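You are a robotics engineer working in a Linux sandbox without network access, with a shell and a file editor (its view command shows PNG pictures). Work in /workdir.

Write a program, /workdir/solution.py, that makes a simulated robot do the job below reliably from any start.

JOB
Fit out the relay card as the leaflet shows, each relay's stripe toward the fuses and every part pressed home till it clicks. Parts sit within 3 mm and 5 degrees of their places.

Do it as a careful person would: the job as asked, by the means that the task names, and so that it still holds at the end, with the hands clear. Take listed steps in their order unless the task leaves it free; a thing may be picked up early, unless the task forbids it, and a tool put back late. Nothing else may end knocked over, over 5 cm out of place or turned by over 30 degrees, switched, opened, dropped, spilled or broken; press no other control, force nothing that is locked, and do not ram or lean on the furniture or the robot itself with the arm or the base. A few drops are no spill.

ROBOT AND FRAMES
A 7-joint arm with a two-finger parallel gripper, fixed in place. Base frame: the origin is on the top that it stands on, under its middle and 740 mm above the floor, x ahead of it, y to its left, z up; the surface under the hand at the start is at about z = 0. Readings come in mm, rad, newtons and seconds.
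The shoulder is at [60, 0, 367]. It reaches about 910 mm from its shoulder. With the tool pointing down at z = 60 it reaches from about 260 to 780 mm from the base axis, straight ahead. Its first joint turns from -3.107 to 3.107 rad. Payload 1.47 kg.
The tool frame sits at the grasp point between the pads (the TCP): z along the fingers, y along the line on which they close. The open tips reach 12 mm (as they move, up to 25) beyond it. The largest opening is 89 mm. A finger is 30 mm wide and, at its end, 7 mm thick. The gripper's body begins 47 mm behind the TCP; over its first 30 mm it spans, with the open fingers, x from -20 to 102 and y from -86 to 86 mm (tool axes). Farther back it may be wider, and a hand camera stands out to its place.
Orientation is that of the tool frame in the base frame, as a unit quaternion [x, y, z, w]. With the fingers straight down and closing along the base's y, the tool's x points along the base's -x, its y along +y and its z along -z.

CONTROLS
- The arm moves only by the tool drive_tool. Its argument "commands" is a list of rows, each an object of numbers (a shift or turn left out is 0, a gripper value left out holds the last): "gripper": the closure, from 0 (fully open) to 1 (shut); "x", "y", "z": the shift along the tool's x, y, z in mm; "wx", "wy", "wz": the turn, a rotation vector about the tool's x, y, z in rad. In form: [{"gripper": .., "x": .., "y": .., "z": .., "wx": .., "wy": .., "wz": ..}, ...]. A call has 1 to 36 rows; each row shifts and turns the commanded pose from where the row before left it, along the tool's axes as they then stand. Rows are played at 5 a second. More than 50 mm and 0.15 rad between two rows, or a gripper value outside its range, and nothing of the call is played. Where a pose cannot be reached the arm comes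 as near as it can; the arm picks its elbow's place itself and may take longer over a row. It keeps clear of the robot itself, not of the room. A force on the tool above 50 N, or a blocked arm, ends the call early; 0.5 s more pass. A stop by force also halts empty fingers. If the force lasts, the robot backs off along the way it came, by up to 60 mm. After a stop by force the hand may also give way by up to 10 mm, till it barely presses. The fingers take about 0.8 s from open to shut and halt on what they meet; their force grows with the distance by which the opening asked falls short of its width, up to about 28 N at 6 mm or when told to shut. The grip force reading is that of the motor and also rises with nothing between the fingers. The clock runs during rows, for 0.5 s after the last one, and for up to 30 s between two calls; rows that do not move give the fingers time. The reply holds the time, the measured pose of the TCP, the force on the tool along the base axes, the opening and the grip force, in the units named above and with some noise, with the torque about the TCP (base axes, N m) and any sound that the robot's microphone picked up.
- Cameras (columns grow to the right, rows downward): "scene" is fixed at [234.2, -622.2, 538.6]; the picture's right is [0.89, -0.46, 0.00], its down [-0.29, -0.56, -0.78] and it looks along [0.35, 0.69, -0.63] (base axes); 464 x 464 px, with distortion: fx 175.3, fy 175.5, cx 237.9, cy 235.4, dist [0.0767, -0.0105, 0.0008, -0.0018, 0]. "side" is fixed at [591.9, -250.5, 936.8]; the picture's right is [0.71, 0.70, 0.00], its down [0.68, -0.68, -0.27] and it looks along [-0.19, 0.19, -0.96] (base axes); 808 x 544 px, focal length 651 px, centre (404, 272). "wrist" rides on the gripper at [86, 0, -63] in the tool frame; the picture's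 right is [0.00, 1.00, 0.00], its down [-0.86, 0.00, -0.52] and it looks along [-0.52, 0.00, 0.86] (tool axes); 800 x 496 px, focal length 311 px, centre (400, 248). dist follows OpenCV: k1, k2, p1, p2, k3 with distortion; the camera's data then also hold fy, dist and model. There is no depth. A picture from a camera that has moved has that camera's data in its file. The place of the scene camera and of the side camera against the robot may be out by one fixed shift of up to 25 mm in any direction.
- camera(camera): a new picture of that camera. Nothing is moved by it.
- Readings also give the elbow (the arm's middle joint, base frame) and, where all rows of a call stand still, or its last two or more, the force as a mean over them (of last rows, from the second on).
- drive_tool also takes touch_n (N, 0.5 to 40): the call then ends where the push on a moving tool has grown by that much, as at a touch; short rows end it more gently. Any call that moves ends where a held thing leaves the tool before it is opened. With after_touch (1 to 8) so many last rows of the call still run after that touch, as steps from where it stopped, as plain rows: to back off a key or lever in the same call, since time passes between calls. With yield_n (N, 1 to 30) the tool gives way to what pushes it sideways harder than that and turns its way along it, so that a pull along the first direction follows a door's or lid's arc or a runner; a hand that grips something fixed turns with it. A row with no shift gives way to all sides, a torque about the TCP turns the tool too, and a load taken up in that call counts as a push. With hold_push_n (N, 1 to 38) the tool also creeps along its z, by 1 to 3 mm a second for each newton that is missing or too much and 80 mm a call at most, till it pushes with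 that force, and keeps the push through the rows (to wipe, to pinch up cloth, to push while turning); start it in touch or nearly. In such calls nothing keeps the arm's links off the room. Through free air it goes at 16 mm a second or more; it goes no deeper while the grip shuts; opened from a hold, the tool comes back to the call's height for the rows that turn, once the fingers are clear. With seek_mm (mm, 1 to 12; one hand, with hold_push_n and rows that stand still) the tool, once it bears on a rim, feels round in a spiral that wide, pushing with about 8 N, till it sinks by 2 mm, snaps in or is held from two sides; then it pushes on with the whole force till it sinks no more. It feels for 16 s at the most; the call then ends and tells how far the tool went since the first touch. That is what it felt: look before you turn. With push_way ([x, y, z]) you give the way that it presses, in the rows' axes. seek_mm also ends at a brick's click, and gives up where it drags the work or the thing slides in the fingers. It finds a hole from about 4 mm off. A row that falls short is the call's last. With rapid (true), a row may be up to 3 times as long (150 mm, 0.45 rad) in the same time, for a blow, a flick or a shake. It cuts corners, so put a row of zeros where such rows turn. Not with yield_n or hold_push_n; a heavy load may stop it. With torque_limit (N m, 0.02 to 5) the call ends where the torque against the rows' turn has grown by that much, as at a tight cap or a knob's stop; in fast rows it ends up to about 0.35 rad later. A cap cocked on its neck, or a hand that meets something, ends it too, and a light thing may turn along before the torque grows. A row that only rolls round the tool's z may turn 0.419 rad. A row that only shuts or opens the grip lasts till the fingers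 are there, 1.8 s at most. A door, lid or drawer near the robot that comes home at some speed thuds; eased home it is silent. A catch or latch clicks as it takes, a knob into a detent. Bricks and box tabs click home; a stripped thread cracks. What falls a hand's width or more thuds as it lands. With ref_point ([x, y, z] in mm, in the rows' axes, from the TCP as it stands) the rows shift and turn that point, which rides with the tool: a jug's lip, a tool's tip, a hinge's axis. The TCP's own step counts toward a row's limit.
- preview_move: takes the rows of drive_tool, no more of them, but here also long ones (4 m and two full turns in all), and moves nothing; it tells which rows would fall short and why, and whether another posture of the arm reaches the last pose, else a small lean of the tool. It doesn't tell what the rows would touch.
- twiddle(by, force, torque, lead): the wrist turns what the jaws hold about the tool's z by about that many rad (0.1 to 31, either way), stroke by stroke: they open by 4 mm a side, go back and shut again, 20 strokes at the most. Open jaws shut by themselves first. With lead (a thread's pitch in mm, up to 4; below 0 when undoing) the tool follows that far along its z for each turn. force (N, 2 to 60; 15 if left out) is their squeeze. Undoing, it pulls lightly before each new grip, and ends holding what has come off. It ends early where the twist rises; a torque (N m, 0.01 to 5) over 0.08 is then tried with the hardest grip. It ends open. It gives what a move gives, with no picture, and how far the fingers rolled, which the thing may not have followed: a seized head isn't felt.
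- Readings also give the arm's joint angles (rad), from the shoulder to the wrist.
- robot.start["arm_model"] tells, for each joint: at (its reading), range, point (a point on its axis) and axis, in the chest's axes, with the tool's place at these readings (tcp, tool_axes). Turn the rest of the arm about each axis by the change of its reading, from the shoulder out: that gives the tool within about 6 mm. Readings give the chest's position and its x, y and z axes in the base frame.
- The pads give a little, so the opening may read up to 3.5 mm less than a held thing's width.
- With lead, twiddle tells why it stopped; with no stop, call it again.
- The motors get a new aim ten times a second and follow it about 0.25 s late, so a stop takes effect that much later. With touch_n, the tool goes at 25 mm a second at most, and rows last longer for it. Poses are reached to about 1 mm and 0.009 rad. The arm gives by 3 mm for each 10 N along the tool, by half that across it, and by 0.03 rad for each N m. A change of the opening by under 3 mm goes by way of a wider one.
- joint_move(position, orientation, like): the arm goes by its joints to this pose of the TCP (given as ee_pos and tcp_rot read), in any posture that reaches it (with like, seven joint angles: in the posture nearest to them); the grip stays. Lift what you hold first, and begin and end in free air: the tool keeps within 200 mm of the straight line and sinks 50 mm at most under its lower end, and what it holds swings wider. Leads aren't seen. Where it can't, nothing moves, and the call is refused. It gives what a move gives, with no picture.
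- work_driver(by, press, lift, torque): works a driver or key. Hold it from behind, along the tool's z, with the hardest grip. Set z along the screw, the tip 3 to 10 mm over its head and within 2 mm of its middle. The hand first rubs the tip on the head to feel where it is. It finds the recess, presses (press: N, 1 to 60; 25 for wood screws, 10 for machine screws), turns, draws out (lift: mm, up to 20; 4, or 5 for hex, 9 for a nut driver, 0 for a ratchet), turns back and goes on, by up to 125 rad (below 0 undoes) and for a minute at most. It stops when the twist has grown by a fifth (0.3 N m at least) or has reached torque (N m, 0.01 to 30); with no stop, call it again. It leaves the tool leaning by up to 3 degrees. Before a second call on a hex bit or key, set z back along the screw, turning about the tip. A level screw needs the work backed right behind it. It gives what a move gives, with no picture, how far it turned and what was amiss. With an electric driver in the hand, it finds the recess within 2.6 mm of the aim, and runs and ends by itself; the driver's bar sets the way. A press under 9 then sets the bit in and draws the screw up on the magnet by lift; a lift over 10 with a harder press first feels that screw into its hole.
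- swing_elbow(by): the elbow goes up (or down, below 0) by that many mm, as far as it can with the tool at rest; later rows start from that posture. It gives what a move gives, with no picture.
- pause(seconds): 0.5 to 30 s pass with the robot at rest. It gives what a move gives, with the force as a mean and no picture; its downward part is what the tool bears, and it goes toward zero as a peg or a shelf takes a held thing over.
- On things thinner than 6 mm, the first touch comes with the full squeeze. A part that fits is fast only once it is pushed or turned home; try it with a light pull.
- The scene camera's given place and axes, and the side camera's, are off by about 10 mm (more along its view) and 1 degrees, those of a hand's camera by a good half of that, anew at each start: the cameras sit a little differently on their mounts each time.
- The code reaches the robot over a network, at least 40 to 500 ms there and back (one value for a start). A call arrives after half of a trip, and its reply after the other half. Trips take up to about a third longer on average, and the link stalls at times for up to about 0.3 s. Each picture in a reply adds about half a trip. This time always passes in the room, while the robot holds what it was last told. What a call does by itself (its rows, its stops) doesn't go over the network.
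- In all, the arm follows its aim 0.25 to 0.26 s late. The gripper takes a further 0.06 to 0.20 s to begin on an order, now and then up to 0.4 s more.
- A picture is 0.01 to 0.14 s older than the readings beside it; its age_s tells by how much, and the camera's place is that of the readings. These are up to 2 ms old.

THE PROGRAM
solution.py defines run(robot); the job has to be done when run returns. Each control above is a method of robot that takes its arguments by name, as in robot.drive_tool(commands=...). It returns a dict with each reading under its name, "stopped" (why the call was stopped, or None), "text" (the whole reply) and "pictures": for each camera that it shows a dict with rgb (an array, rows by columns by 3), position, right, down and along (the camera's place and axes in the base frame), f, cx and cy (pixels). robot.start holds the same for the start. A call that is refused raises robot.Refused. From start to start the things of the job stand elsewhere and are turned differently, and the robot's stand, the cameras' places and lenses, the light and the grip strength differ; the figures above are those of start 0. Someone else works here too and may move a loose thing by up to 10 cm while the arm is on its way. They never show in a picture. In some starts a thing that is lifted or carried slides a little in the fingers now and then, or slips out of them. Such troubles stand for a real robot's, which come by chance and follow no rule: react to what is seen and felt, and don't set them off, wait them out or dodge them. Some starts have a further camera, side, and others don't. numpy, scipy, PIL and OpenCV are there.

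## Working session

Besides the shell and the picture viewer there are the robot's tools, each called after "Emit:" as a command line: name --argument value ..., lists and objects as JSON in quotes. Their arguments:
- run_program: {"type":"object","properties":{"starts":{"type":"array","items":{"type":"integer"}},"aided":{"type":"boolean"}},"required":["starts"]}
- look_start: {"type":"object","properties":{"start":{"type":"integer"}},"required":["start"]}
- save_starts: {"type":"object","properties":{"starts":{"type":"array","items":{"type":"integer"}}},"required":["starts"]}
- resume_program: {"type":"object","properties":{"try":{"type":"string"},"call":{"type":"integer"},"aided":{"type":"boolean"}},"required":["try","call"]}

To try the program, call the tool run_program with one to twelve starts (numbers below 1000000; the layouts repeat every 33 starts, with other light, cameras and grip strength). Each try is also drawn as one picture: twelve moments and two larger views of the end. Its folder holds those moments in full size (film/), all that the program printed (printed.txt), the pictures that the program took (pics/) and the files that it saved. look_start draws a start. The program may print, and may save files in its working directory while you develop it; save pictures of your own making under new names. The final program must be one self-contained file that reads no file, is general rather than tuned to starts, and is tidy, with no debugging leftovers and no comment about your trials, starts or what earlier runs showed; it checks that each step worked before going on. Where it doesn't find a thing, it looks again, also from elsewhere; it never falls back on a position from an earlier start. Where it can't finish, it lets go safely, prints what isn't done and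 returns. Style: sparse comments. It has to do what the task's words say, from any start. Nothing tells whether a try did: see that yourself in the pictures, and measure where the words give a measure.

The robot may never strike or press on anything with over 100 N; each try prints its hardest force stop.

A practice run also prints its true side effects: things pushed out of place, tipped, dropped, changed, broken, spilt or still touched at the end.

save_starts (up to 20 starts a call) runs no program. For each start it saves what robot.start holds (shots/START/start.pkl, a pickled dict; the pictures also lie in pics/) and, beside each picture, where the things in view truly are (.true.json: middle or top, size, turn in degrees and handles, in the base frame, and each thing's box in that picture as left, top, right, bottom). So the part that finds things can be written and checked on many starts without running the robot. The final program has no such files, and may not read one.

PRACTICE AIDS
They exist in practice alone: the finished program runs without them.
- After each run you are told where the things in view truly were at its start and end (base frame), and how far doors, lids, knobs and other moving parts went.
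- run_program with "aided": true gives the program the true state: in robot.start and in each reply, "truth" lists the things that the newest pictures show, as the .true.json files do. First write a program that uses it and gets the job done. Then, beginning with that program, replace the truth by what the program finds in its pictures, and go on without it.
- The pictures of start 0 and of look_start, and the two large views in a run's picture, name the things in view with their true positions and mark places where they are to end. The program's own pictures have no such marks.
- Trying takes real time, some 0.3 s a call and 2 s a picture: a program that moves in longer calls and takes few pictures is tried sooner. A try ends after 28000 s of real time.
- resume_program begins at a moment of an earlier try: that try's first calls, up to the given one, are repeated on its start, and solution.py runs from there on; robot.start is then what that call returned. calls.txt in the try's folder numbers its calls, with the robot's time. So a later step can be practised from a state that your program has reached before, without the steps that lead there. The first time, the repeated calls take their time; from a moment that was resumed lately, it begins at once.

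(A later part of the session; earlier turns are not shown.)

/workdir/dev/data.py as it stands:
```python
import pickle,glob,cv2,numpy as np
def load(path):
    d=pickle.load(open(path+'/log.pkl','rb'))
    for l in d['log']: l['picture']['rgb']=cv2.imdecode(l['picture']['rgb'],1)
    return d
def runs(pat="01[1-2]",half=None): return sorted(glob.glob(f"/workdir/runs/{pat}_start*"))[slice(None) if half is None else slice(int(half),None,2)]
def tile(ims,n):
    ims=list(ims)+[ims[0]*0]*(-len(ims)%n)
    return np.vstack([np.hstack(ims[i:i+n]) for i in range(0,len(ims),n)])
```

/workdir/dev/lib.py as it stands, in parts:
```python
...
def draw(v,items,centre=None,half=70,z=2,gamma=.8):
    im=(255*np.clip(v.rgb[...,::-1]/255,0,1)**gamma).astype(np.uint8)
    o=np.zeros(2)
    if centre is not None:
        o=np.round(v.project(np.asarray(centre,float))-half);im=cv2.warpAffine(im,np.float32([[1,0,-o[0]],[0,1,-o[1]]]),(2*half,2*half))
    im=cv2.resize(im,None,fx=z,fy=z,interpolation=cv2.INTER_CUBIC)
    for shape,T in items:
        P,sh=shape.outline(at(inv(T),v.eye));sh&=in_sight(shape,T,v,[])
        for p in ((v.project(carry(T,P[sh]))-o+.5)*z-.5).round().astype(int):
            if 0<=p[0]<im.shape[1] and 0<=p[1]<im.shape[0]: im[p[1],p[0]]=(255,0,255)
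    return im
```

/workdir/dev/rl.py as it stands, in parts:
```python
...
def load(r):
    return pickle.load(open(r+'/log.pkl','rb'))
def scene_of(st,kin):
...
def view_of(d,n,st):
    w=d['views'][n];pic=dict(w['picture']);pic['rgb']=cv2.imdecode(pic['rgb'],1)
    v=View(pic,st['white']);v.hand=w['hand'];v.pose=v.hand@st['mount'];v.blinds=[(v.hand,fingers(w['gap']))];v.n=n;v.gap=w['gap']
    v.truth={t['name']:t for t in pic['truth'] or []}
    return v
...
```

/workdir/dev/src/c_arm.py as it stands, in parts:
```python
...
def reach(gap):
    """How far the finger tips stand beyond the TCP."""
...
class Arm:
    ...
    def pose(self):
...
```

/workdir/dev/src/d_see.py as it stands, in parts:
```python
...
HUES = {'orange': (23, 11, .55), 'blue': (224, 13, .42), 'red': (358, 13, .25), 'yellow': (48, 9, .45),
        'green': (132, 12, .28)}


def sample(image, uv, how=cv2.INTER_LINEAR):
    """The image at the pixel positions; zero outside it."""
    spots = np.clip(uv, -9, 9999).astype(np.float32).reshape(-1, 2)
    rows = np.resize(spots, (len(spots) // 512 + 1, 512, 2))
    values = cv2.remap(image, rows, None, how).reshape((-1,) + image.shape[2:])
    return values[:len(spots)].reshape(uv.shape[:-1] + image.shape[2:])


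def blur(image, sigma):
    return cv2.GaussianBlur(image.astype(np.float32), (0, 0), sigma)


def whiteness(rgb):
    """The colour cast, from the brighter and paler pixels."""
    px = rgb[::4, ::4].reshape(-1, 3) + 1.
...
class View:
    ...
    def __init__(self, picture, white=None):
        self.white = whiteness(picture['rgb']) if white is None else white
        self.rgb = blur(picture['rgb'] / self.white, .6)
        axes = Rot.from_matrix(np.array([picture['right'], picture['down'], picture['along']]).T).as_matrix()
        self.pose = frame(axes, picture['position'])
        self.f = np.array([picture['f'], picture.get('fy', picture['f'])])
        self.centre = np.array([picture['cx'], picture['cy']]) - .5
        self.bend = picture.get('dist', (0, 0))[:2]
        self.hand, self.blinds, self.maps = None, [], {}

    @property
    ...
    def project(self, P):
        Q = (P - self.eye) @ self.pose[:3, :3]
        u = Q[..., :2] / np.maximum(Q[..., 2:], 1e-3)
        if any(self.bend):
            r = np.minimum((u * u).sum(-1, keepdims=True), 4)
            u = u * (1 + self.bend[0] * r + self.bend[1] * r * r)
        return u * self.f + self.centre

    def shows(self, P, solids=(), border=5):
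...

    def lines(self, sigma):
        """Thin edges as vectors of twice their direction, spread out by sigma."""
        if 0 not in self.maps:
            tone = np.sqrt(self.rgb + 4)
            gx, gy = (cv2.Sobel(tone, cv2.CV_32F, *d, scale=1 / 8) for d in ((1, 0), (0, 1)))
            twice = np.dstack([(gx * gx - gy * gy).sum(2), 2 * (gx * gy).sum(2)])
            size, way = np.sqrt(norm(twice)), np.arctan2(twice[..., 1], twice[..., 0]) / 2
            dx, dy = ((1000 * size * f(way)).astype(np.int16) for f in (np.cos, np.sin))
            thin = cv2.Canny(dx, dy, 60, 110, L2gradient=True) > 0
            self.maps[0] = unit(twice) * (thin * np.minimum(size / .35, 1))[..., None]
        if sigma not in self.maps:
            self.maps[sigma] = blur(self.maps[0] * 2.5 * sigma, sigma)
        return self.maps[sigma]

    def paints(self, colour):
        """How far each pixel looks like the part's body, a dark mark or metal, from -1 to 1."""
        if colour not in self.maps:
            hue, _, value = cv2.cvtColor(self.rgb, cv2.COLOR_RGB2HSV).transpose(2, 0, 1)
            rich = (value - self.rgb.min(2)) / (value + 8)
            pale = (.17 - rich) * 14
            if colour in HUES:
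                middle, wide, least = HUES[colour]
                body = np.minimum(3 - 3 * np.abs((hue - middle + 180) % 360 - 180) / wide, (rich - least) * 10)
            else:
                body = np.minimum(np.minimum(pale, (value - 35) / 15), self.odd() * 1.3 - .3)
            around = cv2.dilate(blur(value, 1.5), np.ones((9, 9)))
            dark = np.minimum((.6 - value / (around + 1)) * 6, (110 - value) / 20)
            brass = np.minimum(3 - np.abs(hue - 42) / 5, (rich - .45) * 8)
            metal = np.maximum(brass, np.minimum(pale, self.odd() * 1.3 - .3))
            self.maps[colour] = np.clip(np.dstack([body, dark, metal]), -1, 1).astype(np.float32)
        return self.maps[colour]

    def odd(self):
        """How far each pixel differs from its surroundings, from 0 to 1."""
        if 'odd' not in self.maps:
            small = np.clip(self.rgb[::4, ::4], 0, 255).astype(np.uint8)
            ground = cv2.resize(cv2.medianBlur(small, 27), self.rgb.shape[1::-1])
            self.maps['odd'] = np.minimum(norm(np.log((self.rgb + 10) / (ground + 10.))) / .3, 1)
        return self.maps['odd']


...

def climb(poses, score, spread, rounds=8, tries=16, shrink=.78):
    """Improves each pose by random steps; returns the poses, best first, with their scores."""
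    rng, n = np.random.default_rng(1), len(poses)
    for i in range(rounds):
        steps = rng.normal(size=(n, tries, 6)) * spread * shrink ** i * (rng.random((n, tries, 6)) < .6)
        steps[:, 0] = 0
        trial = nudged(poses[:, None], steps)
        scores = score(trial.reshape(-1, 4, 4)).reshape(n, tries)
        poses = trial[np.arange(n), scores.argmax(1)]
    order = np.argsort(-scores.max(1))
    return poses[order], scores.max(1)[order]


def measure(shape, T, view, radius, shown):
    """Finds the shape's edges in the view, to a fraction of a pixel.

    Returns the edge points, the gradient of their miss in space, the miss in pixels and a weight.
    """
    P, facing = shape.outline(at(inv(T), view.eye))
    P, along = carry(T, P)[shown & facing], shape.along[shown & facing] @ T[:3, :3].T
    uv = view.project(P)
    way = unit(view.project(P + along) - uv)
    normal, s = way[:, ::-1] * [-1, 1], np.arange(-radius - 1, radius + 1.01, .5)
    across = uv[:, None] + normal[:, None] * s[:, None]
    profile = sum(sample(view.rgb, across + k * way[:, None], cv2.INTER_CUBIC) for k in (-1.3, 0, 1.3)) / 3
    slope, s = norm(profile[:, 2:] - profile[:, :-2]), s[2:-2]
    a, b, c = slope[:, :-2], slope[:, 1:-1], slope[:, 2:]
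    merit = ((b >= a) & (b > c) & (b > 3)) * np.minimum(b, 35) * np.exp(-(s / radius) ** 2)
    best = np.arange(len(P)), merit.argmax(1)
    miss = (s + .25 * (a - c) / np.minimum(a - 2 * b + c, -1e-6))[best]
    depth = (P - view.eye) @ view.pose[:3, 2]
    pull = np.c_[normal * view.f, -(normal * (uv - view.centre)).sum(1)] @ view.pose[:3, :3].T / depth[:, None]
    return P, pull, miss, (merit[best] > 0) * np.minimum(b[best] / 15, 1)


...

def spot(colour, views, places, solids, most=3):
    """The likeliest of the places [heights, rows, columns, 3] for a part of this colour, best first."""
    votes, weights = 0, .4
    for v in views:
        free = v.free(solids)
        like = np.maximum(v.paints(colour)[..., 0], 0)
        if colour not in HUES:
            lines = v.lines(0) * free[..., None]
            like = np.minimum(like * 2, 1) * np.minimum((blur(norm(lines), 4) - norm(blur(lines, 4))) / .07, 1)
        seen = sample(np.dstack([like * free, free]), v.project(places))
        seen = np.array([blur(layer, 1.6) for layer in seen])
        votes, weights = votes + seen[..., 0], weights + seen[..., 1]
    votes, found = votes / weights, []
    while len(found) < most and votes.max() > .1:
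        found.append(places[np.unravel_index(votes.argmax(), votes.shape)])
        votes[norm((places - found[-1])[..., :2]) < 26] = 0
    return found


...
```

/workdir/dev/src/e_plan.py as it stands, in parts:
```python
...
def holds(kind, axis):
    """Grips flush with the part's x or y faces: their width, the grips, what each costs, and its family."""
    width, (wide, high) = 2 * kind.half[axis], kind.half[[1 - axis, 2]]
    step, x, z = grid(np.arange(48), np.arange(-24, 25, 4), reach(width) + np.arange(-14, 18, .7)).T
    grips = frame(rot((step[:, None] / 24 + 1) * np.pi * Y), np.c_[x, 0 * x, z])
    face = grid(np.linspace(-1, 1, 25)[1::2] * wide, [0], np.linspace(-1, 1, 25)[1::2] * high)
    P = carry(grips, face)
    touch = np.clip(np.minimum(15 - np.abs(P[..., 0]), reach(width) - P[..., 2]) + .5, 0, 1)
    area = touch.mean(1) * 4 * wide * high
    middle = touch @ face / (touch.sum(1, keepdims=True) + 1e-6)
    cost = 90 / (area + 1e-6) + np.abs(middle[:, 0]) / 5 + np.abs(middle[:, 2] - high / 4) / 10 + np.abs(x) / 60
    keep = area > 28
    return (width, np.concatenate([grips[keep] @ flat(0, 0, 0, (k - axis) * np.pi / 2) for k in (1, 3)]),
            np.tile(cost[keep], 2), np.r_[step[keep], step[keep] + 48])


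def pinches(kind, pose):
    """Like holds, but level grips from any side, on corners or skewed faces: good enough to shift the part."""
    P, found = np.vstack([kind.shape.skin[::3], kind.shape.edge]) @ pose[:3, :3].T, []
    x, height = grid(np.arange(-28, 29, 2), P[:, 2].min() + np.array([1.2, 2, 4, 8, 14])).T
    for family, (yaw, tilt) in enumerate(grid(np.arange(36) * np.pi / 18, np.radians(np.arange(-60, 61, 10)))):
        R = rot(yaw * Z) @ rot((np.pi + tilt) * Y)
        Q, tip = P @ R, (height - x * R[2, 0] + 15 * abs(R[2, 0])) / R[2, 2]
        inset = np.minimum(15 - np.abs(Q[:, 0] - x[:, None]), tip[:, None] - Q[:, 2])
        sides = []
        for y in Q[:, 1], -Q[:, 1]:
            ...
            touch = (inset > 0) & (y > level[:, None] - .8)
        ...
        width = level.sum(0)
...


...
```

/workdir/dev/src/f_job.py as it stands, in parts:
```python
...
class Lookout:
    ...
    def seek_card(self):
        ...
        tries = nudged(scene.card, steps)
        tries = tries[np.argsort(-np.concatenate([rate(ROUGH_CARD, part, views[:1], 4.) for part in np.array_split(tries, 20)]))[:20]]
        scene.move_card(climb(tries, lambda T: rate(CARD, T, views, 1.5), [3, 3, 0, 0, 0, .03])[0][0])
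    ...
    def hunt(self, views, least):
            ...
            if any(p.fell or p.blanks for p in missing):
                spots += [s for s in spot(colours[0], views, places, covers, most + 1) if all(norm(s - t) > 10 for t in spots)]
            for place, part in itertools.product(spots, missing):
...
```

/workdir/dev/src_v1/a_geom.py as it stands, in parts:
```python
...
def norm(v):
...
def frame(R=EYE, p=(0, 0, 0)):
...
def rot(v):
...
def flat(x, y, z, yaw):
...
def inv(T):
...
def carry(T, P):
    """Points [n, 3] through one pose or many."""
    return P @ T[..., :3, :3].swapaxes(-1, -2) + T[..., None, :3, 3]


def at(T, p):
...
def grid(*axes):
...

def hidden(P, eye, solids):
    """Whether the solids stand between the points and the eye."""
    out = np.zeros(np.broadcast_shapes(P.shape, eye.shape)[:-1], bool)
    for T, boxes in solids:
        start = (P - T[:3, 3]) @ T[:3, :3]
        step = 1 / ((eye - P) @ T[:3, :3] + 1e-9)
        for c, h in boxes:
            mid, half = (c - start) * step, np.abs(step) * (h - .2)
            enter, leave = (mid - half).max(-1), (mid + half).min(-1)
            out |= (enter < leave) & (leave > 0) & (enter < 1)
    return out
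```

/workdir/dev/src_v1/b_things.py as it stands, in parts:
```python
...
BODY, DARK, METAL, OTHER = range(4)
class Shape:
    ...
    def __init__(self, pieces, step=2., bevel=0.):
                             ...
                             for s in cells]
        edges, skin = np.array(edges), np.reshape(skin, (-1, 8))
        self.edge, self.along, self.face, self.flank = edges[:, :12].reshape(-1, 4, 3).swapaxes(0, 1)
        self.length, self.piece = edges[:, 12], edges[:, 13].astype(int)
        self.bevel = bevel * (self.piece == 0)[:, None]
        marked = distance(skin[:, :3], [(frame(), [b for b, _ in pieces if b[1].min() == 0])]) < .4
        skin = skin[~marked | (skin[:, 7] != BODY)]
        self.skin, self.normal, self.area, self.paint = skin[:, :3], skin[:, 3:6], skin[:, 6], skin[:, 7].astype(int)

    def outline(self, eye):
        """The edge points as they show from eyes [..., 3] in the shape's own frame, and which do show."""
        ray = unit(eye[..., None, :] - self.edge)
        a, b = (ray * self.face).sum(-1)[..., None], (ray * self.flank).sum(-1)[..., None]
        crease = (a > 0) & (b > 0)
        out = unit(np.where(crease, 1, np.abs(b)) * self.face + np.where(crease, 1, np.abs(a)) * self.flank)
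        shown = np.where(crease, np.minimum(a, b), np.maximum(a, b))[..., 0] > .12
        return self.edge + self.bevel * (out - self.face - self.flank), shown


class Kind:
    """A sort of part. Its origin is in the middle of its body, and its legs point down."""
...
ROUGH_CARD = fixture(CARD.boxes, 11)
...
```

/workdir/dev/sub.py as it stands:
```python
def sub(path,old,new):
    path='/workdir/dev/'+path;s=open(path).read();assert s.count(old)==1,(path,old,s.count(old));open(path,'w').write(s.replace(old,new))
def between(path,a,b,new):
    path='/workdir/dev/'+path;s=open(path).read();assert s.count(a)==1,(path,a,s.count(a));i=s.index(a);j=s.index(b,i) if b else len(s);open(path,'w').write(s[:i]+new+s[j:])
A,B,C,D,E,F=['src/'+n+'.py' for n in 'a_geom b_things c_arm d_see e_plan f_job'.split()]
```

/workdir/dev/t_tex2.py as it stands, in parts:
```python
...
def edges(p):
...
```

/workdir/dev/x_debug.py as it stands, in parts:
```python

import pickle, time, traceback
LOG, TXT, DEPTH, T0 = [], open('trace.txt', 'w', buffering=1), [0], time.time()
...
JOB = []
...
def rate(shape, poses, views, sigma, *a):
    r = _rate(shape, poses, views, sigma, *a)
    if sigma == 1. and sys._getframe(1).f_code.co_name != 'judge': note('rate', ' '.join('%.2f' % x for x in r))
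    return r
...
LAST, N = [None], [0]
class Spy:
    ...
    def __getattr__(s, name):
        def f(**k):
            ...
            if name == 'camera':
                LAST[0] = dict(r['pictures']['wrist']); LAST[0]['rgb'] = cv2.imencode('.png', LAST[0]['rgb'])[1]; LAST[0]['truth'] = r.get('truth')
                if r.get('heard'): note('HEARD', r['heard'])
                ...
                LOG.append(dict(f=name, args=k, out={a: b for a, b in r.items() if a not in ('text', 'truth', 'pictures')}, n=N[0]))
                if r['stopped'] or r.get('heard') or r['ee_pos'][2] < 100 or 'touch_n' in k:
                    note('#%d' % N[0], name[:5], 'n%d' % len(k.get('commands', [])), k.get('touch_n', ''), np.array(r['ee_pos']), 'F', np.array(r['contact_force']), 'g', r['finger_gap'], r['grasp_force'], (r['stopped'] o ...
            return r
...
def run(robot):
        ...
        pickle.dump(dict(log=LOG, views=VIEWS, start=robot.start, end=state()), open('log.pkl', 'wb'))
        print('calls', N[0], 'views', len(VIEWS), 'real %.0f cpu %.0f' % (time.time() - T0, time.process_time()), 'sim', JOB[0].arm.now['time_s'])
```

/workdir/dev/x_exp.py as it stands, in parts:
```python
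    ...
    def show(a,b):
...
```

```bash
cd /workdir/runs; grep -v 'agreement\|snap V\|  rate\|=locate\|drive n[3-7] 4\|follow_card' 015_start114/trace.txt | cut -c1-170 | sed 's/stopped in row \([0-9]*\): the force on the tool changed by as much.*/touch@\1/' | awk '/attempt  red fuse/{f=1} f' | head -190
```

```text
 attempt  red fuse
  locate  red fuse
   #155 drive n3  [502.8 -42.7  99.4] F [-0.1  0.7 -0.1] g 88.6 0.1  
   #163 drive n3  [489.8  -2.9  98.3] F [-0.1 -0.1  0.3] g 88.6 0.0  
   search  red [482.9 -28.7  13.2] [V33 V34 V35] .. -> [T[483.  -28.8  13.1] r[ 122.2   10.3 -122.1] 1.74 0.79] 2s
   search  green [427.7  26.5  13.1] [V33 V34 V35] .. -> [T[428.   26.7  12.7] r[ 124.7    8.9 -121.9] 1.53 0.67] 1s
  plan  red fuse True -> None 1s
  plan  red fuse False -> Plan c2.3 w29 g43 tilt90 at[-12.    0.   21.9] way[-0.  0.  1.] 1s
  pick  red fuse Plan c2.3 w29 g43 tilt90 at[-12.    0.   21.9] way[-0.  0.  1.]
   #165 drive n5  [489.6  -2.9  98.4] F [ 0.1  0.1 -0.9] g 43.0 0.0  
   #168 drive n4  [494.4 -26.4  85.9] F [ 0.1  0.1 -0.1] g 43.0 0.1  
   confirm  red fuse -> True 3s
   #173 drive n5  [494.6 -26.9  34.5] F [-1.2  0.7 -0.1] g 28.8 28.2  
   #174 drive n10 12 [494.2 -25.8  84.4] F [ 0.6 -0.2  0.9] g 28.8 28.0  
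  set_down 
   #177 drive n5  [410.9  81.6  68.9] F [-0.1  1.1  0.3] g 28.8 27.7  
   #178 drive n8 3 [409.5  81.3  39.3] F [0.2 0.3 0. ] g 28.8 28.0  
   #179 drive n18 2.5 [409.7  81.5  34.1] F [-0.4  0.   0.4] g 28.8 28.2 touch@7
   let_go  40.80
    #180 drive n5  [409.7  81.5  34.1] F [0.1 0.  0.4] g 41.0 0.1  
    #181 drive n6  [409.5  82.   78.9] F [0.2 0.3 1. ] g 41.0 0.0  
 =attempt -> False 142s
 attempt  red fuse
  locate  red fuse
   #185 drive n3  [425.8  91.8  98.4] F [-0.4  0.5 -0.3] g 88.9 0.0  
   #189 drive n3  [404.5 123.7  95.3] F [ 0.5  0.2 -0.7] g 88.9 0.0  
   #194 drive n3  [401.7 113.8  98.4] F [0.4 0.2 0.3] g 88.9 0.0  
   search  red [403.7  91.8  12.7] [V37 V38 V39] .. -> [T[403.9  91.5  12.8] r[-91.4  52.8  90.1] 1.73 0.78] 2s
   search  green [428.   26.7  12.7] [V37 V38 V39] .. -> [T[427.6  26.4  13. ] r[ 124.4    8.4 -122.5] 1.28 0.30] 1s
  plan  red fuse True -> Plan c5.6 w29 g43 tilt30 at[-12.   0.  24.] way[-0. -0.  1.] 1s
  pick  red fuse Plan c5.6 w29 g43 tilt30 at[-12.   0.  24.] way[-0. -0.  1.]
   #196 drive n5  [401.6 113.8  98.5] F [-0.3  0.4 -0.3] g 43.2 0.0  
   #200 drive n4  [396.3 103.8  84.3] F [ 0.2 -0.8 -0.7] g 43.2 0.0  
   confirm  red fuse -> True 3s
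   #205 drive n5  [395.9 103.8  35.5] F [-0.1 -0.5  1.1] g 28.6 28.1  
   #206 drive n10 12 [396.  103.7  85.4] F [0.3 0.4 0.5] g 28.6 28.2  
  insert  red fuse
   REFUSED joint_move it found no way there; nothing moved [-0.2, 0.2, 0.04, 2.65, -0.68, -0.22, -0.76] [-0.24, -0.12, -0.1, 2.85, -1.88, 0.24, -0.87]
   in_hand  red T[-12.6   0.   23.7] r[  -0. -150.   -0.] V41 [-0.2 -0.   0.7] -> T[-12.6   0.1  23.9] r[  -0. -150.    0.] 1s
   #215 drive n5  [369.7 -92.   91.7] F [-0.6  0.2  0.5] g 28.6 27.6  
   in_hand  red T[-12.6   0.1  23.9] r[  -0. -150.    0.] V42 [-0.2  0.   0.7] -> T[-12.7   0.1  24. ] r[  -0.  -150.2    0. ] 1s
   #217 drive n4 12 [368.1 -90.8  80.2] F [-0.2 -0.3 -0.4] g 28.6 27.4  
   #218 drive n2 12 [369.5 -90.9  81.3] F [ 0.4 -0.6 -0.2] g 28.6 27.8  
   #219 drive n15 9 [369.  -90.6  78. ] F [-0.8  1.   1. ] g 28.6 28.3 touch@6
   #220 drive n2  [368.7 -91.5  80.3] F [-0.2  0.3 -0.3] g 28.6 28.1  
   #221 drive n2 12 [369.4 -90.8  80.3] F [-0.2  0.7 -0.2] g 28.6 27.9  
   #222 drive n15 9 [369.3 -91.1  78.2] F [-0.8  0.1  2.3] g 28.6 28.7 touch@7
   #223 drive n2  [368.8 -91.2  80.2] F [ 0.3 -0.8  0.5] g 28.6 28.1  
   #224 drive n2 12 [370.1 -92.6  81.1] F [ 0.   0.  -0.4] g 28.6 27.9  
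   #225 drive n15 9 [370.  -92.3  78.2] F [0.5 0.4 1.6] g 28.6 28.3 touch@6
   #226 drive n2  [370.1 -92.6  80. ] F [-0.6  0.2 -0.4] g 28.6 27.9  
   #227 drive n2 12 [367.5 -89.6  81. ] F [-0.5  0.5 -1.2] g 28.6 27.9  
   #228 drive n15 9 [367.5 -89.8  71. ] F [ 0.3 -0.3  0.6] g 28.6 27.7 touch@13
   drive_home  65.64 12.00
    #229 drive n14 18.4 [367.9 -90.1  66.1] F [ 0.5 -0.7  0. ] g 28.6 27.6 touch@13
   =drive_home -> True 9s
   let_go  38.00
    #230 drive n5  [368.  -90.1  66.2] F [-0.3  0.   0.3] g 38.0 0.0  
  confirm  red fuse -> True 3s
 =attempt -> True 223s
 attempt  yellow fuse
  locate  yellow fuse
   #237 drive n3  [ 521.8 -304.8   99.6] F [ 0.   0.2 -0.1] g 88.3 0.1  
   #241 drive n3  [ 514.1 -331.1   99.9] F [ 0.   0.7 -0.6] g 88.3 0.0  
   #245 drive n3  [ 495.  -338.3   94.8] F [-0.2 -0.4 -0.1] g 88.3 0.1  
   search  yellow [ 528.3 -323.2   12.7] [V44 V45 V46] .. -> [T[ 528.7 -322.8   13.2] r[ 101.9   40.5 -101.2] 1.55 0.79] 2s
   search  grey [ 465.8 -321.9    8.3] [V44 V45 V46] .. -> [T[ 465.3 -324.5   11.7] r[ -26.4 -113.6  111.9] 0.99 0.60] 2s
  plan  yellow fuse True -> Plan c6.7 w29 g43 tilt30 at[-12.    0.   23.3] way[-0.  0.  1.] 0s
  pick  yellow fuse Plan c6.7 w29 g43 tilt30 at[-12.    0.   23.3] way[-0.  0.  1.]
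   #247 drive n5  [ 494.9 -338.1   94.8] F [ 0.4 -0.4 -0.8] g 42.8 0.0  
   #251 drive n4  [ 519.  -331.5   84.8] F [0.1 0.3 0.4] g 42.8 0.0  
   confirm  yellow fuse -> True 3s
   #256 drive n5  [ 517.6 -332.5   35. ] F [ 0.1 -0.9  0.1] g 28.5 28.2  
   #257 drive n10 12 [ 518.7 -331.8   84.9] F [-0.3 -0.5  0.3] g 28.5 28.3  
  insert  yellow fuse
   REFUSED joint_move it found no way there; nothing moved [-0.97, 0.77, -0.0, 1.71, 1.13, 1.26, -2.46] [-0.47, 0.43, -0.0, 2.04, 0.17, 1.18, 0.21]
   in_hand  yellow T[-11.7   0.   23.6] r[  -0. -150.   -0.] V48 [-0.2 -0.   0.7] -> T[-12.1   0.   27.3] r[   0.  -149.4    0. ] 1s
   #263 drive n5  [ 427.8 -150.3   94.3] F [ 0.2  0.1 -0.5] g 28.5 27.7  
   in_hand  yellow T[-12.1   0.   27.3] r[   0.  -149.4    0. ] V49 [-0.2 -0.   0.7] -> T[-12.   -0.   27.3] r[  -0.  -149.2   -0. ] 1s
   #265 drive n4 12 [ 427.2 -149.8   83.9] F [ 0.1  0.4 -0.1] g 28.5 27.6  
   #266 drive n15 9 [ 426.8 -149.2   73. ] F [-0.6  0.6  1.1] g 28.5 27.8 touch@13
   drive_home  68.48 12.00
    #267 drive n13 17.9 [ 426.6 -149.3   68.3] F [0.8 2.9 0.7] g 28.5 27.8 touch@13
   =drive_home -> True 11s
   let_go  38.00
    #268 drive n5  [ 426.  -149.8   68.2] F [0.  0.5 1. ] g 38.0 0.1  
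  confirm  yellow fuse -> True 4s
 =attempt -> True 155s
 attempt  green fuse
  locate  green fuse
   search  green [427.6  26.4  13. ] [V51 V52 V53] .. -> [T[427.7  26.6  13. ] r[ 125.4    9.3 -121.9] 1.05 0.10] 2s
  plan  green fuse True -> None 1s
  plan  green fuse False -> Plan c1.5 w29 g43 tilt90 at[ 0.   0.  22.6] way[ 0. -0.  1.] 1s
  pick  green fuse Plan c1.5 w29 g43 tilt90 at[ 0.   0.  22.6] way[ 0. -0.  1.]
   #288 drive n4  [426.2  25.2  84.7] F [-0.3 -0.4 -0.3] g 42.9 0.1  
   confirm  green fuse -> True 3s
   #293 drive n5  [427.5  26.3  35. ] F [-0.4  0.7 -0.2] g 28.6 27.5  
   #294 drive n10 12 [426.8  26.   85.3] F [0.4 0.1 0.7] g 28.6 27.7  
  set_down 
   #297 drive n5  [446.9  49.8  68.7] F [-0.4 -0.4 -0.2] g 28.6 27.8  
   #298 drive n8 3 [447.3  49.2  38.9] F [ 0.3 -0.4 -0.8] g 28.6 28.3  
   #299 drive n18 2.5 [446.3  50.   35.4] F [0.2 0.1 0.4] g 28.6 28.2 touch@6
   let_go  40.60
    #300 drive n5  [446.7  49.3  35.1] F [0.2 0.2 1.1] g 40.9 0.0  
    #301 drive n6  [446.   49.   79.5] F [ 0.   0.4 -0.5] g 40.9 0.0  
 =attempt -> False 129s
 attempt  green fuse
  locate  green fuse
   #309 drive n3  [446.9  81.6  98.2] F [0.4 0.  0.2] g 88.8 0.1  
   #313 drive n3  [454.2  69.4  99.8] F [-0.5  0.5 -0.2] g 88.8 0.1  
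   search  green [446.1  50.5  13.4] [V55 V56 V57] .. -> [T[446.   50.3  13.1] r[-91.3  52.3  90.1] 1.41 0.44] 3s
  plan  green fuse True -> Plan c4.8 w29 g43 tilt30 at[-12.   0.  24.] way[-0. -0.  1.] 1s
  pick  green fuse Plan c4.8 w29 g43 tilt30 at[-12.   0.  24.] way[-0. -0.  1.]
   #315 drive n5  [454.1  69.4  99.8] F [-0.5 -0.3 -0.6] g 42.8 0.0  
   #320 drive n4  [438.4  63.6  85.4] F [ 0.5 -0.5 -0.1] g 42.8 0.1  
   confirm  green fuse -> True 3s
   #325 drive n5  [438.7  62.3  34.7] F [ 0.2 -0.4  0.4] g 29.0 27.8  
   #326 drive n10 12 [437.7  63.7  84.5] F [ 0.2  1.3 -0.1] g 0.0 19.8 stopped in row 10: the held thing left the tool; the commanded pose is 
   !! pick Trouble('it has slipped out of the fingers')
  !! attempt Trouble('it has slipped out of the fingers')
 #327 drive n5  [437.9  63.7  84.6] F [-0.6 -0.3  0. ] g 0.0 20.3  
 attempt  green fuse
  locate  green fuse
   search  green [445.1  51.6  25. ] [V59 V60 V61] .. -> [T[445.5  49.7  13.2] r[-95.8  52.7  86. ] 0.80 0.07] 2s
  plan  green fuse True -> Plan c8.7 w29 g43 tilt37 at[-12.    0.   25.4] way[-0. -0.  1.] 1s
  pick  green fuse Plan c8.7 w29 g43 tilt37 at[-12.    0.   25.4] way[-0. -0.  1.]
   #346 drive n4  [435.1  61.3  87.3] F [-0.4 -0.2  0.9] g 43.1 0.0  
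   confirm  green fuse -> True 4s
   #351 drive n5  [437.2  61.8  37. ] F [ 0.1 -0.6 -0.5] g 29.3 28.1  
   #352 drive n10 12 [435.6  60.5  86.2] F [-0.8  0.2  0. ] g 29.3 28.0  
  insert  green fuse
   in_hand  green T[-12.2   0.   25.3] r[  -0.  -142.5   -0. ] V63 [-0.1  0.   0.7] -> T[-12.2   0.3  25.3] r[   0.1 -142.7    0.2] 1s
   #359 drive n5  [ 453.4 -177.    90.7] F [-0.2 -0.7  0.2] g 29.3 27.3  
   in_hand  green T[-12.2   0.3  25.3] r[   0.1 -142.7    0.2] V64 [-0.1  0.   0.7] -> T[-12.2   0.4  25.4] r[   0.1 -142.9    0.4] 1s
   #361 drive n4 12 [ 453.7 -175.3   78.7] F [-0.2 -0.7  0.3] g 29.3 28.4  
   #362 drive n15 9 [ 454.8 -176.2   74.5] F [ 1.3 -1.6  0.3] g 29.3 28.3 touch@9
   #363 drive n2  [ 453.8 -174.9   78.1] F [ 0.1  0.2 -0.5] g 29.3 27.7  
   #364 drive n2 12 [ 453.  -175.8   78.3] F [-0.4 -0.3  0.4] g 29.3 28.2  
   #365 drive n15 9 [ 453.9 -176.6   73.4] F [0.7 0.9 0.6] g 29.3 27.7 touch@9
   drive_home  64.02 12.00
    #366 drive n17 18.4 [ 454.2 -176.4   67.8] F [-1.6 -0.1  0.7] g 28.8 27.8 touch@16
    #367 drive n15 26.3 [ 454.4 -176.4   63.6] F [-4.2  0.  24.6] g 28.8 28.1  snap
   =drive_home -> True 28s
   let_go  38.00
    #368 drive n2  [ 454.  -176.1   64. ] F [-1.5  0.7  1.8] g 28.8 28.2  
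    #369 drive n5  [ 454.  -176.1   64. ] F [-0.3 -0.1 -0.1] g 37.9 0.0  
  confirm  green fuse -> True 3s
 =attempt -> True 208s
 attempt  short terminal block
  locate  short terminal block
   #375 drive n2  [ 477.7 -324.4   99.8] F [-0.5 -0.6  0.2] g 89.0 0.1  
   #379 drive n2  [ 457.8 -335.3   99.6] F [-0.5 -0.9  1.4] g 89.0 0.0  
   search  grey [ 465.3 -324.5   11.7] [V66 V67 V68] .. -> [T[ 464.9 -325.    11.2] r[ -26.3 -112.   113.2] 0.96 0.60] 2s
  plan  short terminal block True -> Plan c3.8 w15 g29 tilt22 at[-4.   0.  27.8] way[-0.  0.  1.] 2s
  pick  short terminal block Plan c3.8 w15 g29 tilt22 at[-4.   0.  27.8] way[-0.  0.  1.]
   #390 drive n4  [ 454.9 -345.8   77.4] F [ 0.7 -1.5 -0.4] g 28.5 0.1  
   confirm  short terminal block -> True 3s
   #395 drive n5  [ 454.  -347.    26.1] F [ 0.  -0.1 -0.6] g 14.6 27.8  
   #396 drive n10 12 [ 454.2 -345.8   75.9] F [-0.5 -0.7  0.1] g 14.6 27.9  
  insert  short terminal block
   in_hand  grey T[-3.9  0.  28.5] r[ 114.9 -114.9  -22.9] V70 [-0.3  0.   0.7] -> T[-3.9  0.  28.6] r[ 115.  -115.1  -22.7] 1s
   #402 drive n6  [ 477.9 -179.    92.6] F [-0.6  0.2 -0.7] g 14.6 27.7  
   in_hand  grey T[-3.9  0.  28.6] r[ 115.  -115.1  -22.7] V71 [-0.3 -0.   0.7] -> T[-3.6  0.  29.3] r[ 114.6 -114.8  -23.3] 1s
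   #404 drive n4 12 [ 477.2 -178.5   82.5] F [ 0.6 -0.9 -0.4] g 14.6 27.9  
   #405 drive n2 12 [ 477.7 -179.4   82.2] F [-0.5 -0.1 -0.4] g 14.6 27.7  
   #406 drive n11 9 [ 477.5 -179.4   77.6] F [-0.2 -0.2  0.4] g 14.6 28.0 touch@8
   #407 drive n2  [ 478.1 -179.3   82. ] F [-0.4  0.3 -0.8] g 14.6 27.7  
   #408 drive n2 12 [ 478.1 -179.4   81.9] F [-0.4  0.4  0.4] g 14.6 27.9  
   #409 drive n11 9 [ 477.5 -179.7   77.6] F [-0.4  0.2  0.3] g 14.6 28.5 touch@8
   #410 drive n2  [ 478.4 -180.4   81.7] F [-0.4  0.1 -0.2] g 14.6 28.0  
   #411 drive n2 12 [ 476.7 -181.7   81.3] F [ 0.1 -0.8 -0.4] g 14.6 28.4  
   #412 drive n2 12 [ 475.8 -181.    82.4] F [-0.4 -0.5 -0.4] g 14.6 28.2  
   #413 drive n2 12 [ 476.8 -180.1   82. ] F [ 0.2 -0.2  1.1] g 14.6 27.5  
   #414 drive n11 9 [ 477.1 -179.8   76.3] F [ 0.4 -0.1 -0.8] g 14.6 27.4 touch@9
   drive_home  71.21 8.00
    #415 drive n14 19.8 [ 477.2 -179.7   71.3] F [0.1 1.5 0.6] g 14.6 28.0 touch@14
   =drive_home -> True 11s
   let_go  24.00
    #416 drive n5  [ 476.4 -180.5   71.4] F [-0.4  0.2 -0.3] g 23.8 0.0  
  confirm  short terminal block -> True 3s
 =attempt -> True 210s
 attempt  long terminal block
  locate  long terminal block
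   search  green [ 672.1 -269.2   25.1] [V73 V74 V75] .. -> [T[ 672.4 -268.7   26. ] r[ -0.3  -0.6 134.9] 0.74 0.04] 2s
  plan  long terminal block True -> Plan c0.5 w15 g29 tilt0 at[ 0.   0.  23.6] way[-0.  0.  1.] 4s
  pick  long terminal block Plan c0.5 w15 g29 tilt0 at[ 0.   0.  23.6] way[-0.  0.  1.]
   #437 drive n3  [ 672.8 -268.8   99.6] F [-0.3  0.1 -0.9] g 29.4 0.1  
   confirm  long terminal block -> True 3s
   #442 drive n5  [ 672.9 -269.8   49.8] F [ 0.3  1.4 -1. ] g 15.1 27.8  
   #443 drive n10 12 [ 671.6 -270.7   99.5] F [ 0.1 -0.6 -0.4] g 15.1 27.6  
```

```bash
cd /workdir/dev; python3 - <<'E'
exec(open('/workdir/dev/sub.py').read())
sub(A,'''    """Points [n, 3] through one pose or many."""
    return P @ T[..., :3, :3].swapaxes(-1, -2) + T[..., None, :3, 3]
''','''    """Points [n, 3] through one pose or many; laid out by coordinate in memory, which is much faster."""
    return (T[..., :3, :3] @ P.swapaxes(-1, -2) + T[..., :3, 3:]).swapaxes(-1, -2)
''')
between(A,'def hidden(P',None,'''def hidden(P, eye, solids):
    """Whether the solids stand between the points [..., n, 3] and the eyes."""
    out = np.zeros(np.broadcast_shapes(P.shape, eye.shape)[:-1], bool)
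    for T, boxes in solids:
        start = carry(inv(T), P).astype(np.float32)
        step = 1 / (carry(inv(T), np.atleast_2d(eye)) - start + 1e-6).astype(np.float32)
        size = np.abs(step)
        for c, h in np.float32(boxes):
            mid, half = (c - start) * step, size * (h - .2)
            enter, leave = (mid - half).max(-1), (mid + half).min(-1)
            out |= (enter < leave) & (leave > 0) & (enter < 1)
    return out
''')
sub(B,'''        edges, skin = np.array(edges), np.reshape(skin, (-1, 8))
        self.edge, self.along, self.face, self.flank = edges[:, :12].reshape(-1, 4, 3).swapaxes(0, 1)
        self.length, self.piece = edges[:, 12], edges[:, 13].astype(int)
        self.bevel = bevel * (self.piece == 0)[:, None]
''','''        edges, skin = np.asfortranarray(edges), np.reshape(skin, (-1, 8))
        self.edge, self.along, self.face, self.flank = np.split(edges[:, :12], 4, 1)
        self.length, self.bevel = edges[:, 12], bevel * (edges[:, 13] == 0)
''')
sub(B,"        skin = skin[~marked | (skin[:, 7] != BODY)]\n","        skin = np.asfortranarray(skin[~marked | (skin[:, 7] != BODY)])\n")
between(B,'    def outline(self','class Kind','''    def outline(self, eye):
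        """The edge points as they show from eyes [..., 3] in the shape's own frame, and which do show."""
        a, b = facing(self.edge, self.face, eye), facing(self.edge, self.flank, eye)
        crease = (a > 0) & (b > 0)
        u, v = np.where(crease, 1, np.abs(b)), np.where(crease, 1, np.abs(a))
        u, v = (self.bevel * (w / np.sqrt(u * u + v * v + 1e-12) - 1) for w in (u, v))
        P = self.edge.T + u[..., None, :] * self.face.T + v[..., None, :] * self.flank.T
        return P.swapaxes(-1, -2), np.where(crease, np.minimum(a, b), np.maximum(a, b)) > .12


''')
sub(A,'def hidden(P','''def facing(P, normals, eye):
    """The cosines under which surface points [n, 3] show from eyes [..., 3]."""
    far = np.sqrt((eye * eye).sum(-1, keepdims=True) - 2 * eye @ P.T + (P * P).sum(1))
    return (eye @ normals.T - (P * normals).sum(1)) / far


def hidden(P''')
between(D,'def sample(','def blur','''def sample(image, uv, how=cv2.INTER_LINEAR):
    """The image at the pixel positions; zero outside it."""
    n = uv[..., 0].size
    spots = np.zeros((2, n // 512 + 1, 512), np.float32)
    spots.reshape(2, -1)[:, :n] = np.moveaxis(uv, -1, 0).reshape(2, n).clip(-9, 9999)
    values = cv2.remap(image, *spots, how).reshape((-1,) + image.shape[2:])
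    return values[:n].reshape(uv.shape[:-1] + image.shape[2:])


def permille(image):
    return (1000 * image).astype(np.int16)


''')
sub(D,"        self.hand, self.blinds, self.maps = None, [], {}\n","        self.hand, self.blinds, self.edges, self.painted = None, [], {}, {}\n")
sub(D,"        Q = (P - self.eye) @ self.pose[:3, :3]\n        u = Q","        Q = carry(inv(self.pose), P)\n        u = Q")
between(D,'    def lines(self','def climb','''    def lines(self, sigma):
        """Thin edges as vectors of twice their direction, spread out by sigma; in thousandths."""
        if not self.edges:
            tone = np.sqrt(self.rgb + 4)
            gx, gy = (cv2.Sobel(tone, cv2.CV_32F, *d, scale=1 / 8) for d in ((1, 0), (0, 1)))
            cos, sin = sum(cv2.split(gx * gx - gy * gy)), 2 * sum(cv2.split(gx * gy))
            size, way = np.sqrt(np.hypot(cos, sin)), np.arctan2(sin, cos) / 2
            thin = cv2.Canny(permille(size * np.cos(way)), permille(size * np.sin(way)), 60, 110, L2gradient=True) > 0
            scale = thin * np.minimum(size / .35, 1) / (size * size + 1e-9)
            self.edges[0] = permille(np.dstack([cos * scale, sin * scale]))
        if sigma not in self.edges:
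            self.edges[sigma] = (blur(self.edges[0], sigma) * 2.5 * sigma).astype(np.int16)
        return self.edges[sigma]

    def paints(self, colour):
        """How far each pixel looks like the part's body, a dark mark or metal, from -1000 to 1000."""
        tone = HUES.get(colour)
        if tone not in self.painted:
            hue, full, value = cv2.split(cv2.cvtColor(self.rgb, cv2.COLOR_RGB2HSV))
            rich = full * value / (value + 8)
            pale = np.minimum((.17 - rich) * 14, self.odd * 1.3 - .3)
            if tone:
                middle, wide, least = tone
                body = np.minimum(3 - 3 * np.abs((hue - middle + 180) % 360 - 180) / wide, (rich - least) * 10)
            else:
                body = np.minimum(pale, (value - 35) / 15)
            around = cv2.dilate(blur(value, 1.5), np.ones((9, 9)))
            dark = np.minimum((.6 - value / (around + 1)) * 6, (110 - value) / 20)
            brass = np.minimum(3 - np.abs(hue - 42) / 5, (rich - .45) * 8)
            self.painted = {tone: permille(np.dstack([body, dark, np.maximum(brass, pale)]).clip(-1, 1))}
        return self.painted[tone]

    @functools.cached_property
    def odd(self):
        """How far each pixel differs from its surroundings, from 0 to 1."""
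        small = np.clip(self.rgb[::4, ::4], 0, 255).astype(np.uint8)
        ground = cv2.resize(cv2.medianBlur(small, 27), self.rgb.shape[1::-1]).astype(np.float32)
        return np.minimum(np.sqrt(sum(cv2.split(np.log((self.rgb + 10) / (ground + 10)) ** 2))) / .3, 1)


def rate(shape, poses, views, sigma, colour=None, solids=None):
    """How well each pose explains the views' edges and colours; about 1 for each when it does fully."""
    total, own, batch = np.zeros(len(poses)), [(frame(), shape.boxes)], 20000 // len(shape.edge)
    if len(poses) > batch:
        return np.concatenate([rate(shape, poses[i:i + batch], views, sigma, colour, solids)
                               for i in range(0, len(poses), batch)])
    for v in views:
        eye = at(inv(poses), v.eye)
        P, shown = shape.outline(eye)
        if solids is not None:
            shown &= ~hidden(P, eye[:, None], own) & v.shows(carry(poses, P), solids)
        uv = v.project(carry(poses, P))
        x, y = np.moveaxis(v.project(carry(poses, P + shape.along)) - uv, -1, 0)
        cos, sin = np.moveaxis(sample(v.lines(sigma), uv), -1, 0) / 1000
        square = x * x + y * y + 1e-12
        match, weight = (cos * (y * y - x * x) - 2 * sin * x * y) / square, shown * np.sqrt(square) * shape.length
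        total += (weight * np.minimum(match, 1)).sum(1) / (weight.sum(1) + 20)
        if colour:
            weight, P = shape.area * np.maximum(0, facing(shape.skin, shape.normal, eye)), carry(poses, shape.skin)
            if solids is not None:
                weight *= ~hidden(shape.skin, eye[:, None], own) & v.shows(P, solids)
            match = sample(v.paints(colour), v.project(P))[:, np.arange(len(shape.paint)), shape.paint] / 1000
            total += (weight * match) @ np.where(shape.paint == DARK, 3, 1) / (shape.area.sum() / 4)
    return total / max(len(views), 1)


''')
sub(D,"    P, facing = shape.outline(at(inv(T), view.eye))\n    P, along = carry(T, P)[shown & facing], shape.along[shown & facing] @ T[:3, :3].T","    P, front = shape.outline(at(inv(T), view.eye))\n    P, along = carry(T, P)[shown & front], shape.along[shown & front] @ T[:3, :3].T")
sub(D,"(132, 12, .28)","(134, 20, .28)")
between(D,'def spot(','    votes, found','''def spot(colour, views, places, solids, most, alone=False):
    """The likeliest of the places [heights, rows, columns, 3] for a part of this colour, best first.

    With alone, the colour counts only where it stands out from its surroundings.
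    """
    votes, weights = 0, .4
    for v in views:
        free = v.free(solids)
        like = np.maximum(v.paints(colour)[..., 0], 0) / np.float32(1000) * (v.odd if alone else 1)
        if colour not in HUES:
            lines = v.lines(0) * free[..., None] / 1000
            like = np.minimum(like * 2, 1) * np.minimum((blur(norm(lines), 4) - norm(blur(lines, 4))) / .07, 1)
        seen = np.array([blur(sample(np.dstack([like * free, free]), v.project(layer)), 1.6) for layer in places])
        votes, weights = votes + seen[..., 0], weights + seen[..., 1]
''')
sub(F,"spot(colours[0], views, places, covers, most + 1)","spot(colours[0], views, places, covers, most + 3, True)")
sub(F,"np.concatenate([rate(ROUGH_CARD, part, views[:1], 4.) for part in np.array_split(tries, 20)])","rate(ROUGH_CARD, tries, views[:1], 4.)")
between(E,"    step, x, z = grid(np.arange(48)","def pinches",'''    x, z = grid(np.arange(-24, 25, 4), reach(width) + np.arange(-14, 18, .7)).T
    face = grid(np.linspace(-1, 1, 25)[1::2] * wide, [0], np.linspace(-1, 1, 25)[1::2] * high)
    found = []
    for step in range(48):
        grips = frame(rot((step / 24 + 1) * np.pi * Y), np.c_[x, 0 * x, z])
        P = carry(grips, face)
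        touch = np.clip(np.minimum(15 - np.abs(P[..., 0]), reach(width) - P[..., 2]) + .5, 0, 1)
        area = touch.mean(1) * 4 * wide * high
        middle = touch @ face / (touch.sum(1, keepdims=True) + 1e-6)
        cost = 90 / (area + 1e-6) + np.abs(middle[:, 0]) / 5 + np.abs(middle[:, 2] - high / 4) / 10 + np.abs(x) / 60
        keep = area > 28
        found += [(grips[keep] @ flat(0, 0, 0, (k - axis) * np.pi / 2), cost[keep], np.full(keep.sum(), 4 * step + k))
                  for k in (1, 3)]
    return width, *map(np.concatenate, zip(*found))


''')
sub('x_debug.py',"LAST[0]['rgb'] = cv2.imencode('.png', LAST[0]['rgb'])[1]; ","LAST[0]['rgb'] = None; ")
sub('x_debug.py',"'sim', JOB[0].arm.now['time_s'])","'MB', resource.getrusage(0).ru_maxrss // 1024)")
sub('x_debug.py',"import pickle, time, traceback","import pickle, time, traceback, resource")
sub('x_debug.py',"(r['stopped'] or '')[:70]","(r['stopped'] or '').replace('stopped in row ', '@').replace('the force on the tool changed by as much as was asked', 'touch').split(';')[0][:60]")
sub('x_debug.py',"or r['ee_pos'][2] < 100 or","or r['ee_pos'][2] < 90 or")
sub('x_debug.py',"    if sigma == 1. and sys._getframe(1).f_code.co_name != 'judge'","    if sigma == 1. and sys._getframe(1).f_code.co_name not in ('judge', 'rate', '<listcomp>')")
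sub('rl.py',"    return pickle.load(open(r+'/log.pkl','rb'))","    d=pickle.load(open(r+'/log.pkl','rb'));d['dir']=r;d['pics']=sorted(glob.glob(r+'/pics/*_wrist.png'),key=lambda p:int(p.split('/')[-1].split('_')[0]))[1:];return d")
sub('rl.py',"pic['rgb']=cv2.imdecode(pic['rgb'],1)","pic['rgb']=cv2.imread(d['pics'][n])[...,::-1] if pic['rgb'] is None else cv2.imdecode(pic['rgb'],1)")
sub('lib.py',"o=np.round(v.project(np.asarray(centre,float))-half)","o=np.round(v.project(np.asarray(centre,float)[None])[0]-half)")
E
cat > t.py <<'E'
exec(open('/workdir/dev/rl.py').read())
d=load('/workdir/runs/015_start114');print(len(d['pics']),len(d['views']),[(cv2.imread(d['pics'][n])[...,::-1]==cv2.imdecode(d['views'][n]['picture']['rgb'],1)).all() for n in (0,40,83)])
E
python3 t.py; python3 t_mem.py p | cut -c1-150
```

```text
84 84 [np.True_, np.True_, np.True_]
import now 95 peak 94 MB cpu 1.6
log now 111 peak 141 MB cpu 1.6
board now 116 peak 141 MB cpu 2.4
cal now 204 peak 204 MB cpu 6.7
leaflet now 198 peak 204 MB cpu 10.8
[605.8   -0.41  -0.37] 0.15929205677109307
hunt now 280 peak 280 MB cpu 34.1
[[258.0, 92.0, 31.0], [538.0, 7.0, 31.0], [338.0, 178.0, 31.0], [483.0, -29.0, 13.0], [528.0, -323.0, 13.0], [428.0, 27.0, 13.0], [466.0, -322.0, 8.0]
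identify now 189 peak 280 MB cpu 35.5
plan now 214 peak 280 MB cpu 38.7
plan now 216 peak 280 MB cpu 39.7
plan now 235 peak 280 MB cpu 41.4
places now 235 peak 280 MB cpu 46.7
rough now 236 peak 280 MB cpu 51.6
Mon Dec 21 23:11:00 2026    /tmp/prof

         2885827 function calls (2885164 primitive calls) in 50.656 seconds

   Ordered by: internal time
   List reduced from 481 to 16 due to restriction <16>

   ncalls  tottime  percall  cumtime  percall filename:lineno(function)
    27795    4.277    0.000    4.384    0.000 a_geom:60(carry)
     9193    3.992    0.000    3.992    0.000 {remap}
   125874    3.220    0.000    3.220    0.000 {method 'reduce' of 'numpy.ufunc' objects}
  971/371    2.749    0.003   20.927    0.056 d_see:113(rate)
     1327    2.703    0.002    4.391    0.003 a_geom:139(hidden)
    10581    2.616    0.000    5.114    0.000 d_see:51(project)
      299    1.990    0.007    5.092    0.017 a_geom:118(clearance)
     4085    1.844    0.000    4.020    0.001 b_things:37(outline)
     9427    1.654    0.000    1.978    0.000 a_geom:133(facing)
      687    1.517    0.002    2.702    0.004 c_arm:42(forward)
        1    1.234    1.234    3.406    3.406 e_plan:45(pinches)
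     3744    1.213    0.000    1.417    0.000 e_plan:55(<genexpr>)
     1835    1.030    0.001    5.244    0.003 d_see:152(measure)
    12169    0.887    0.000    0.899    0.000 a_geom:65(at)
    12255    0.796    0.000    0.796    0.000 b_things:42(<genexpr>)
```

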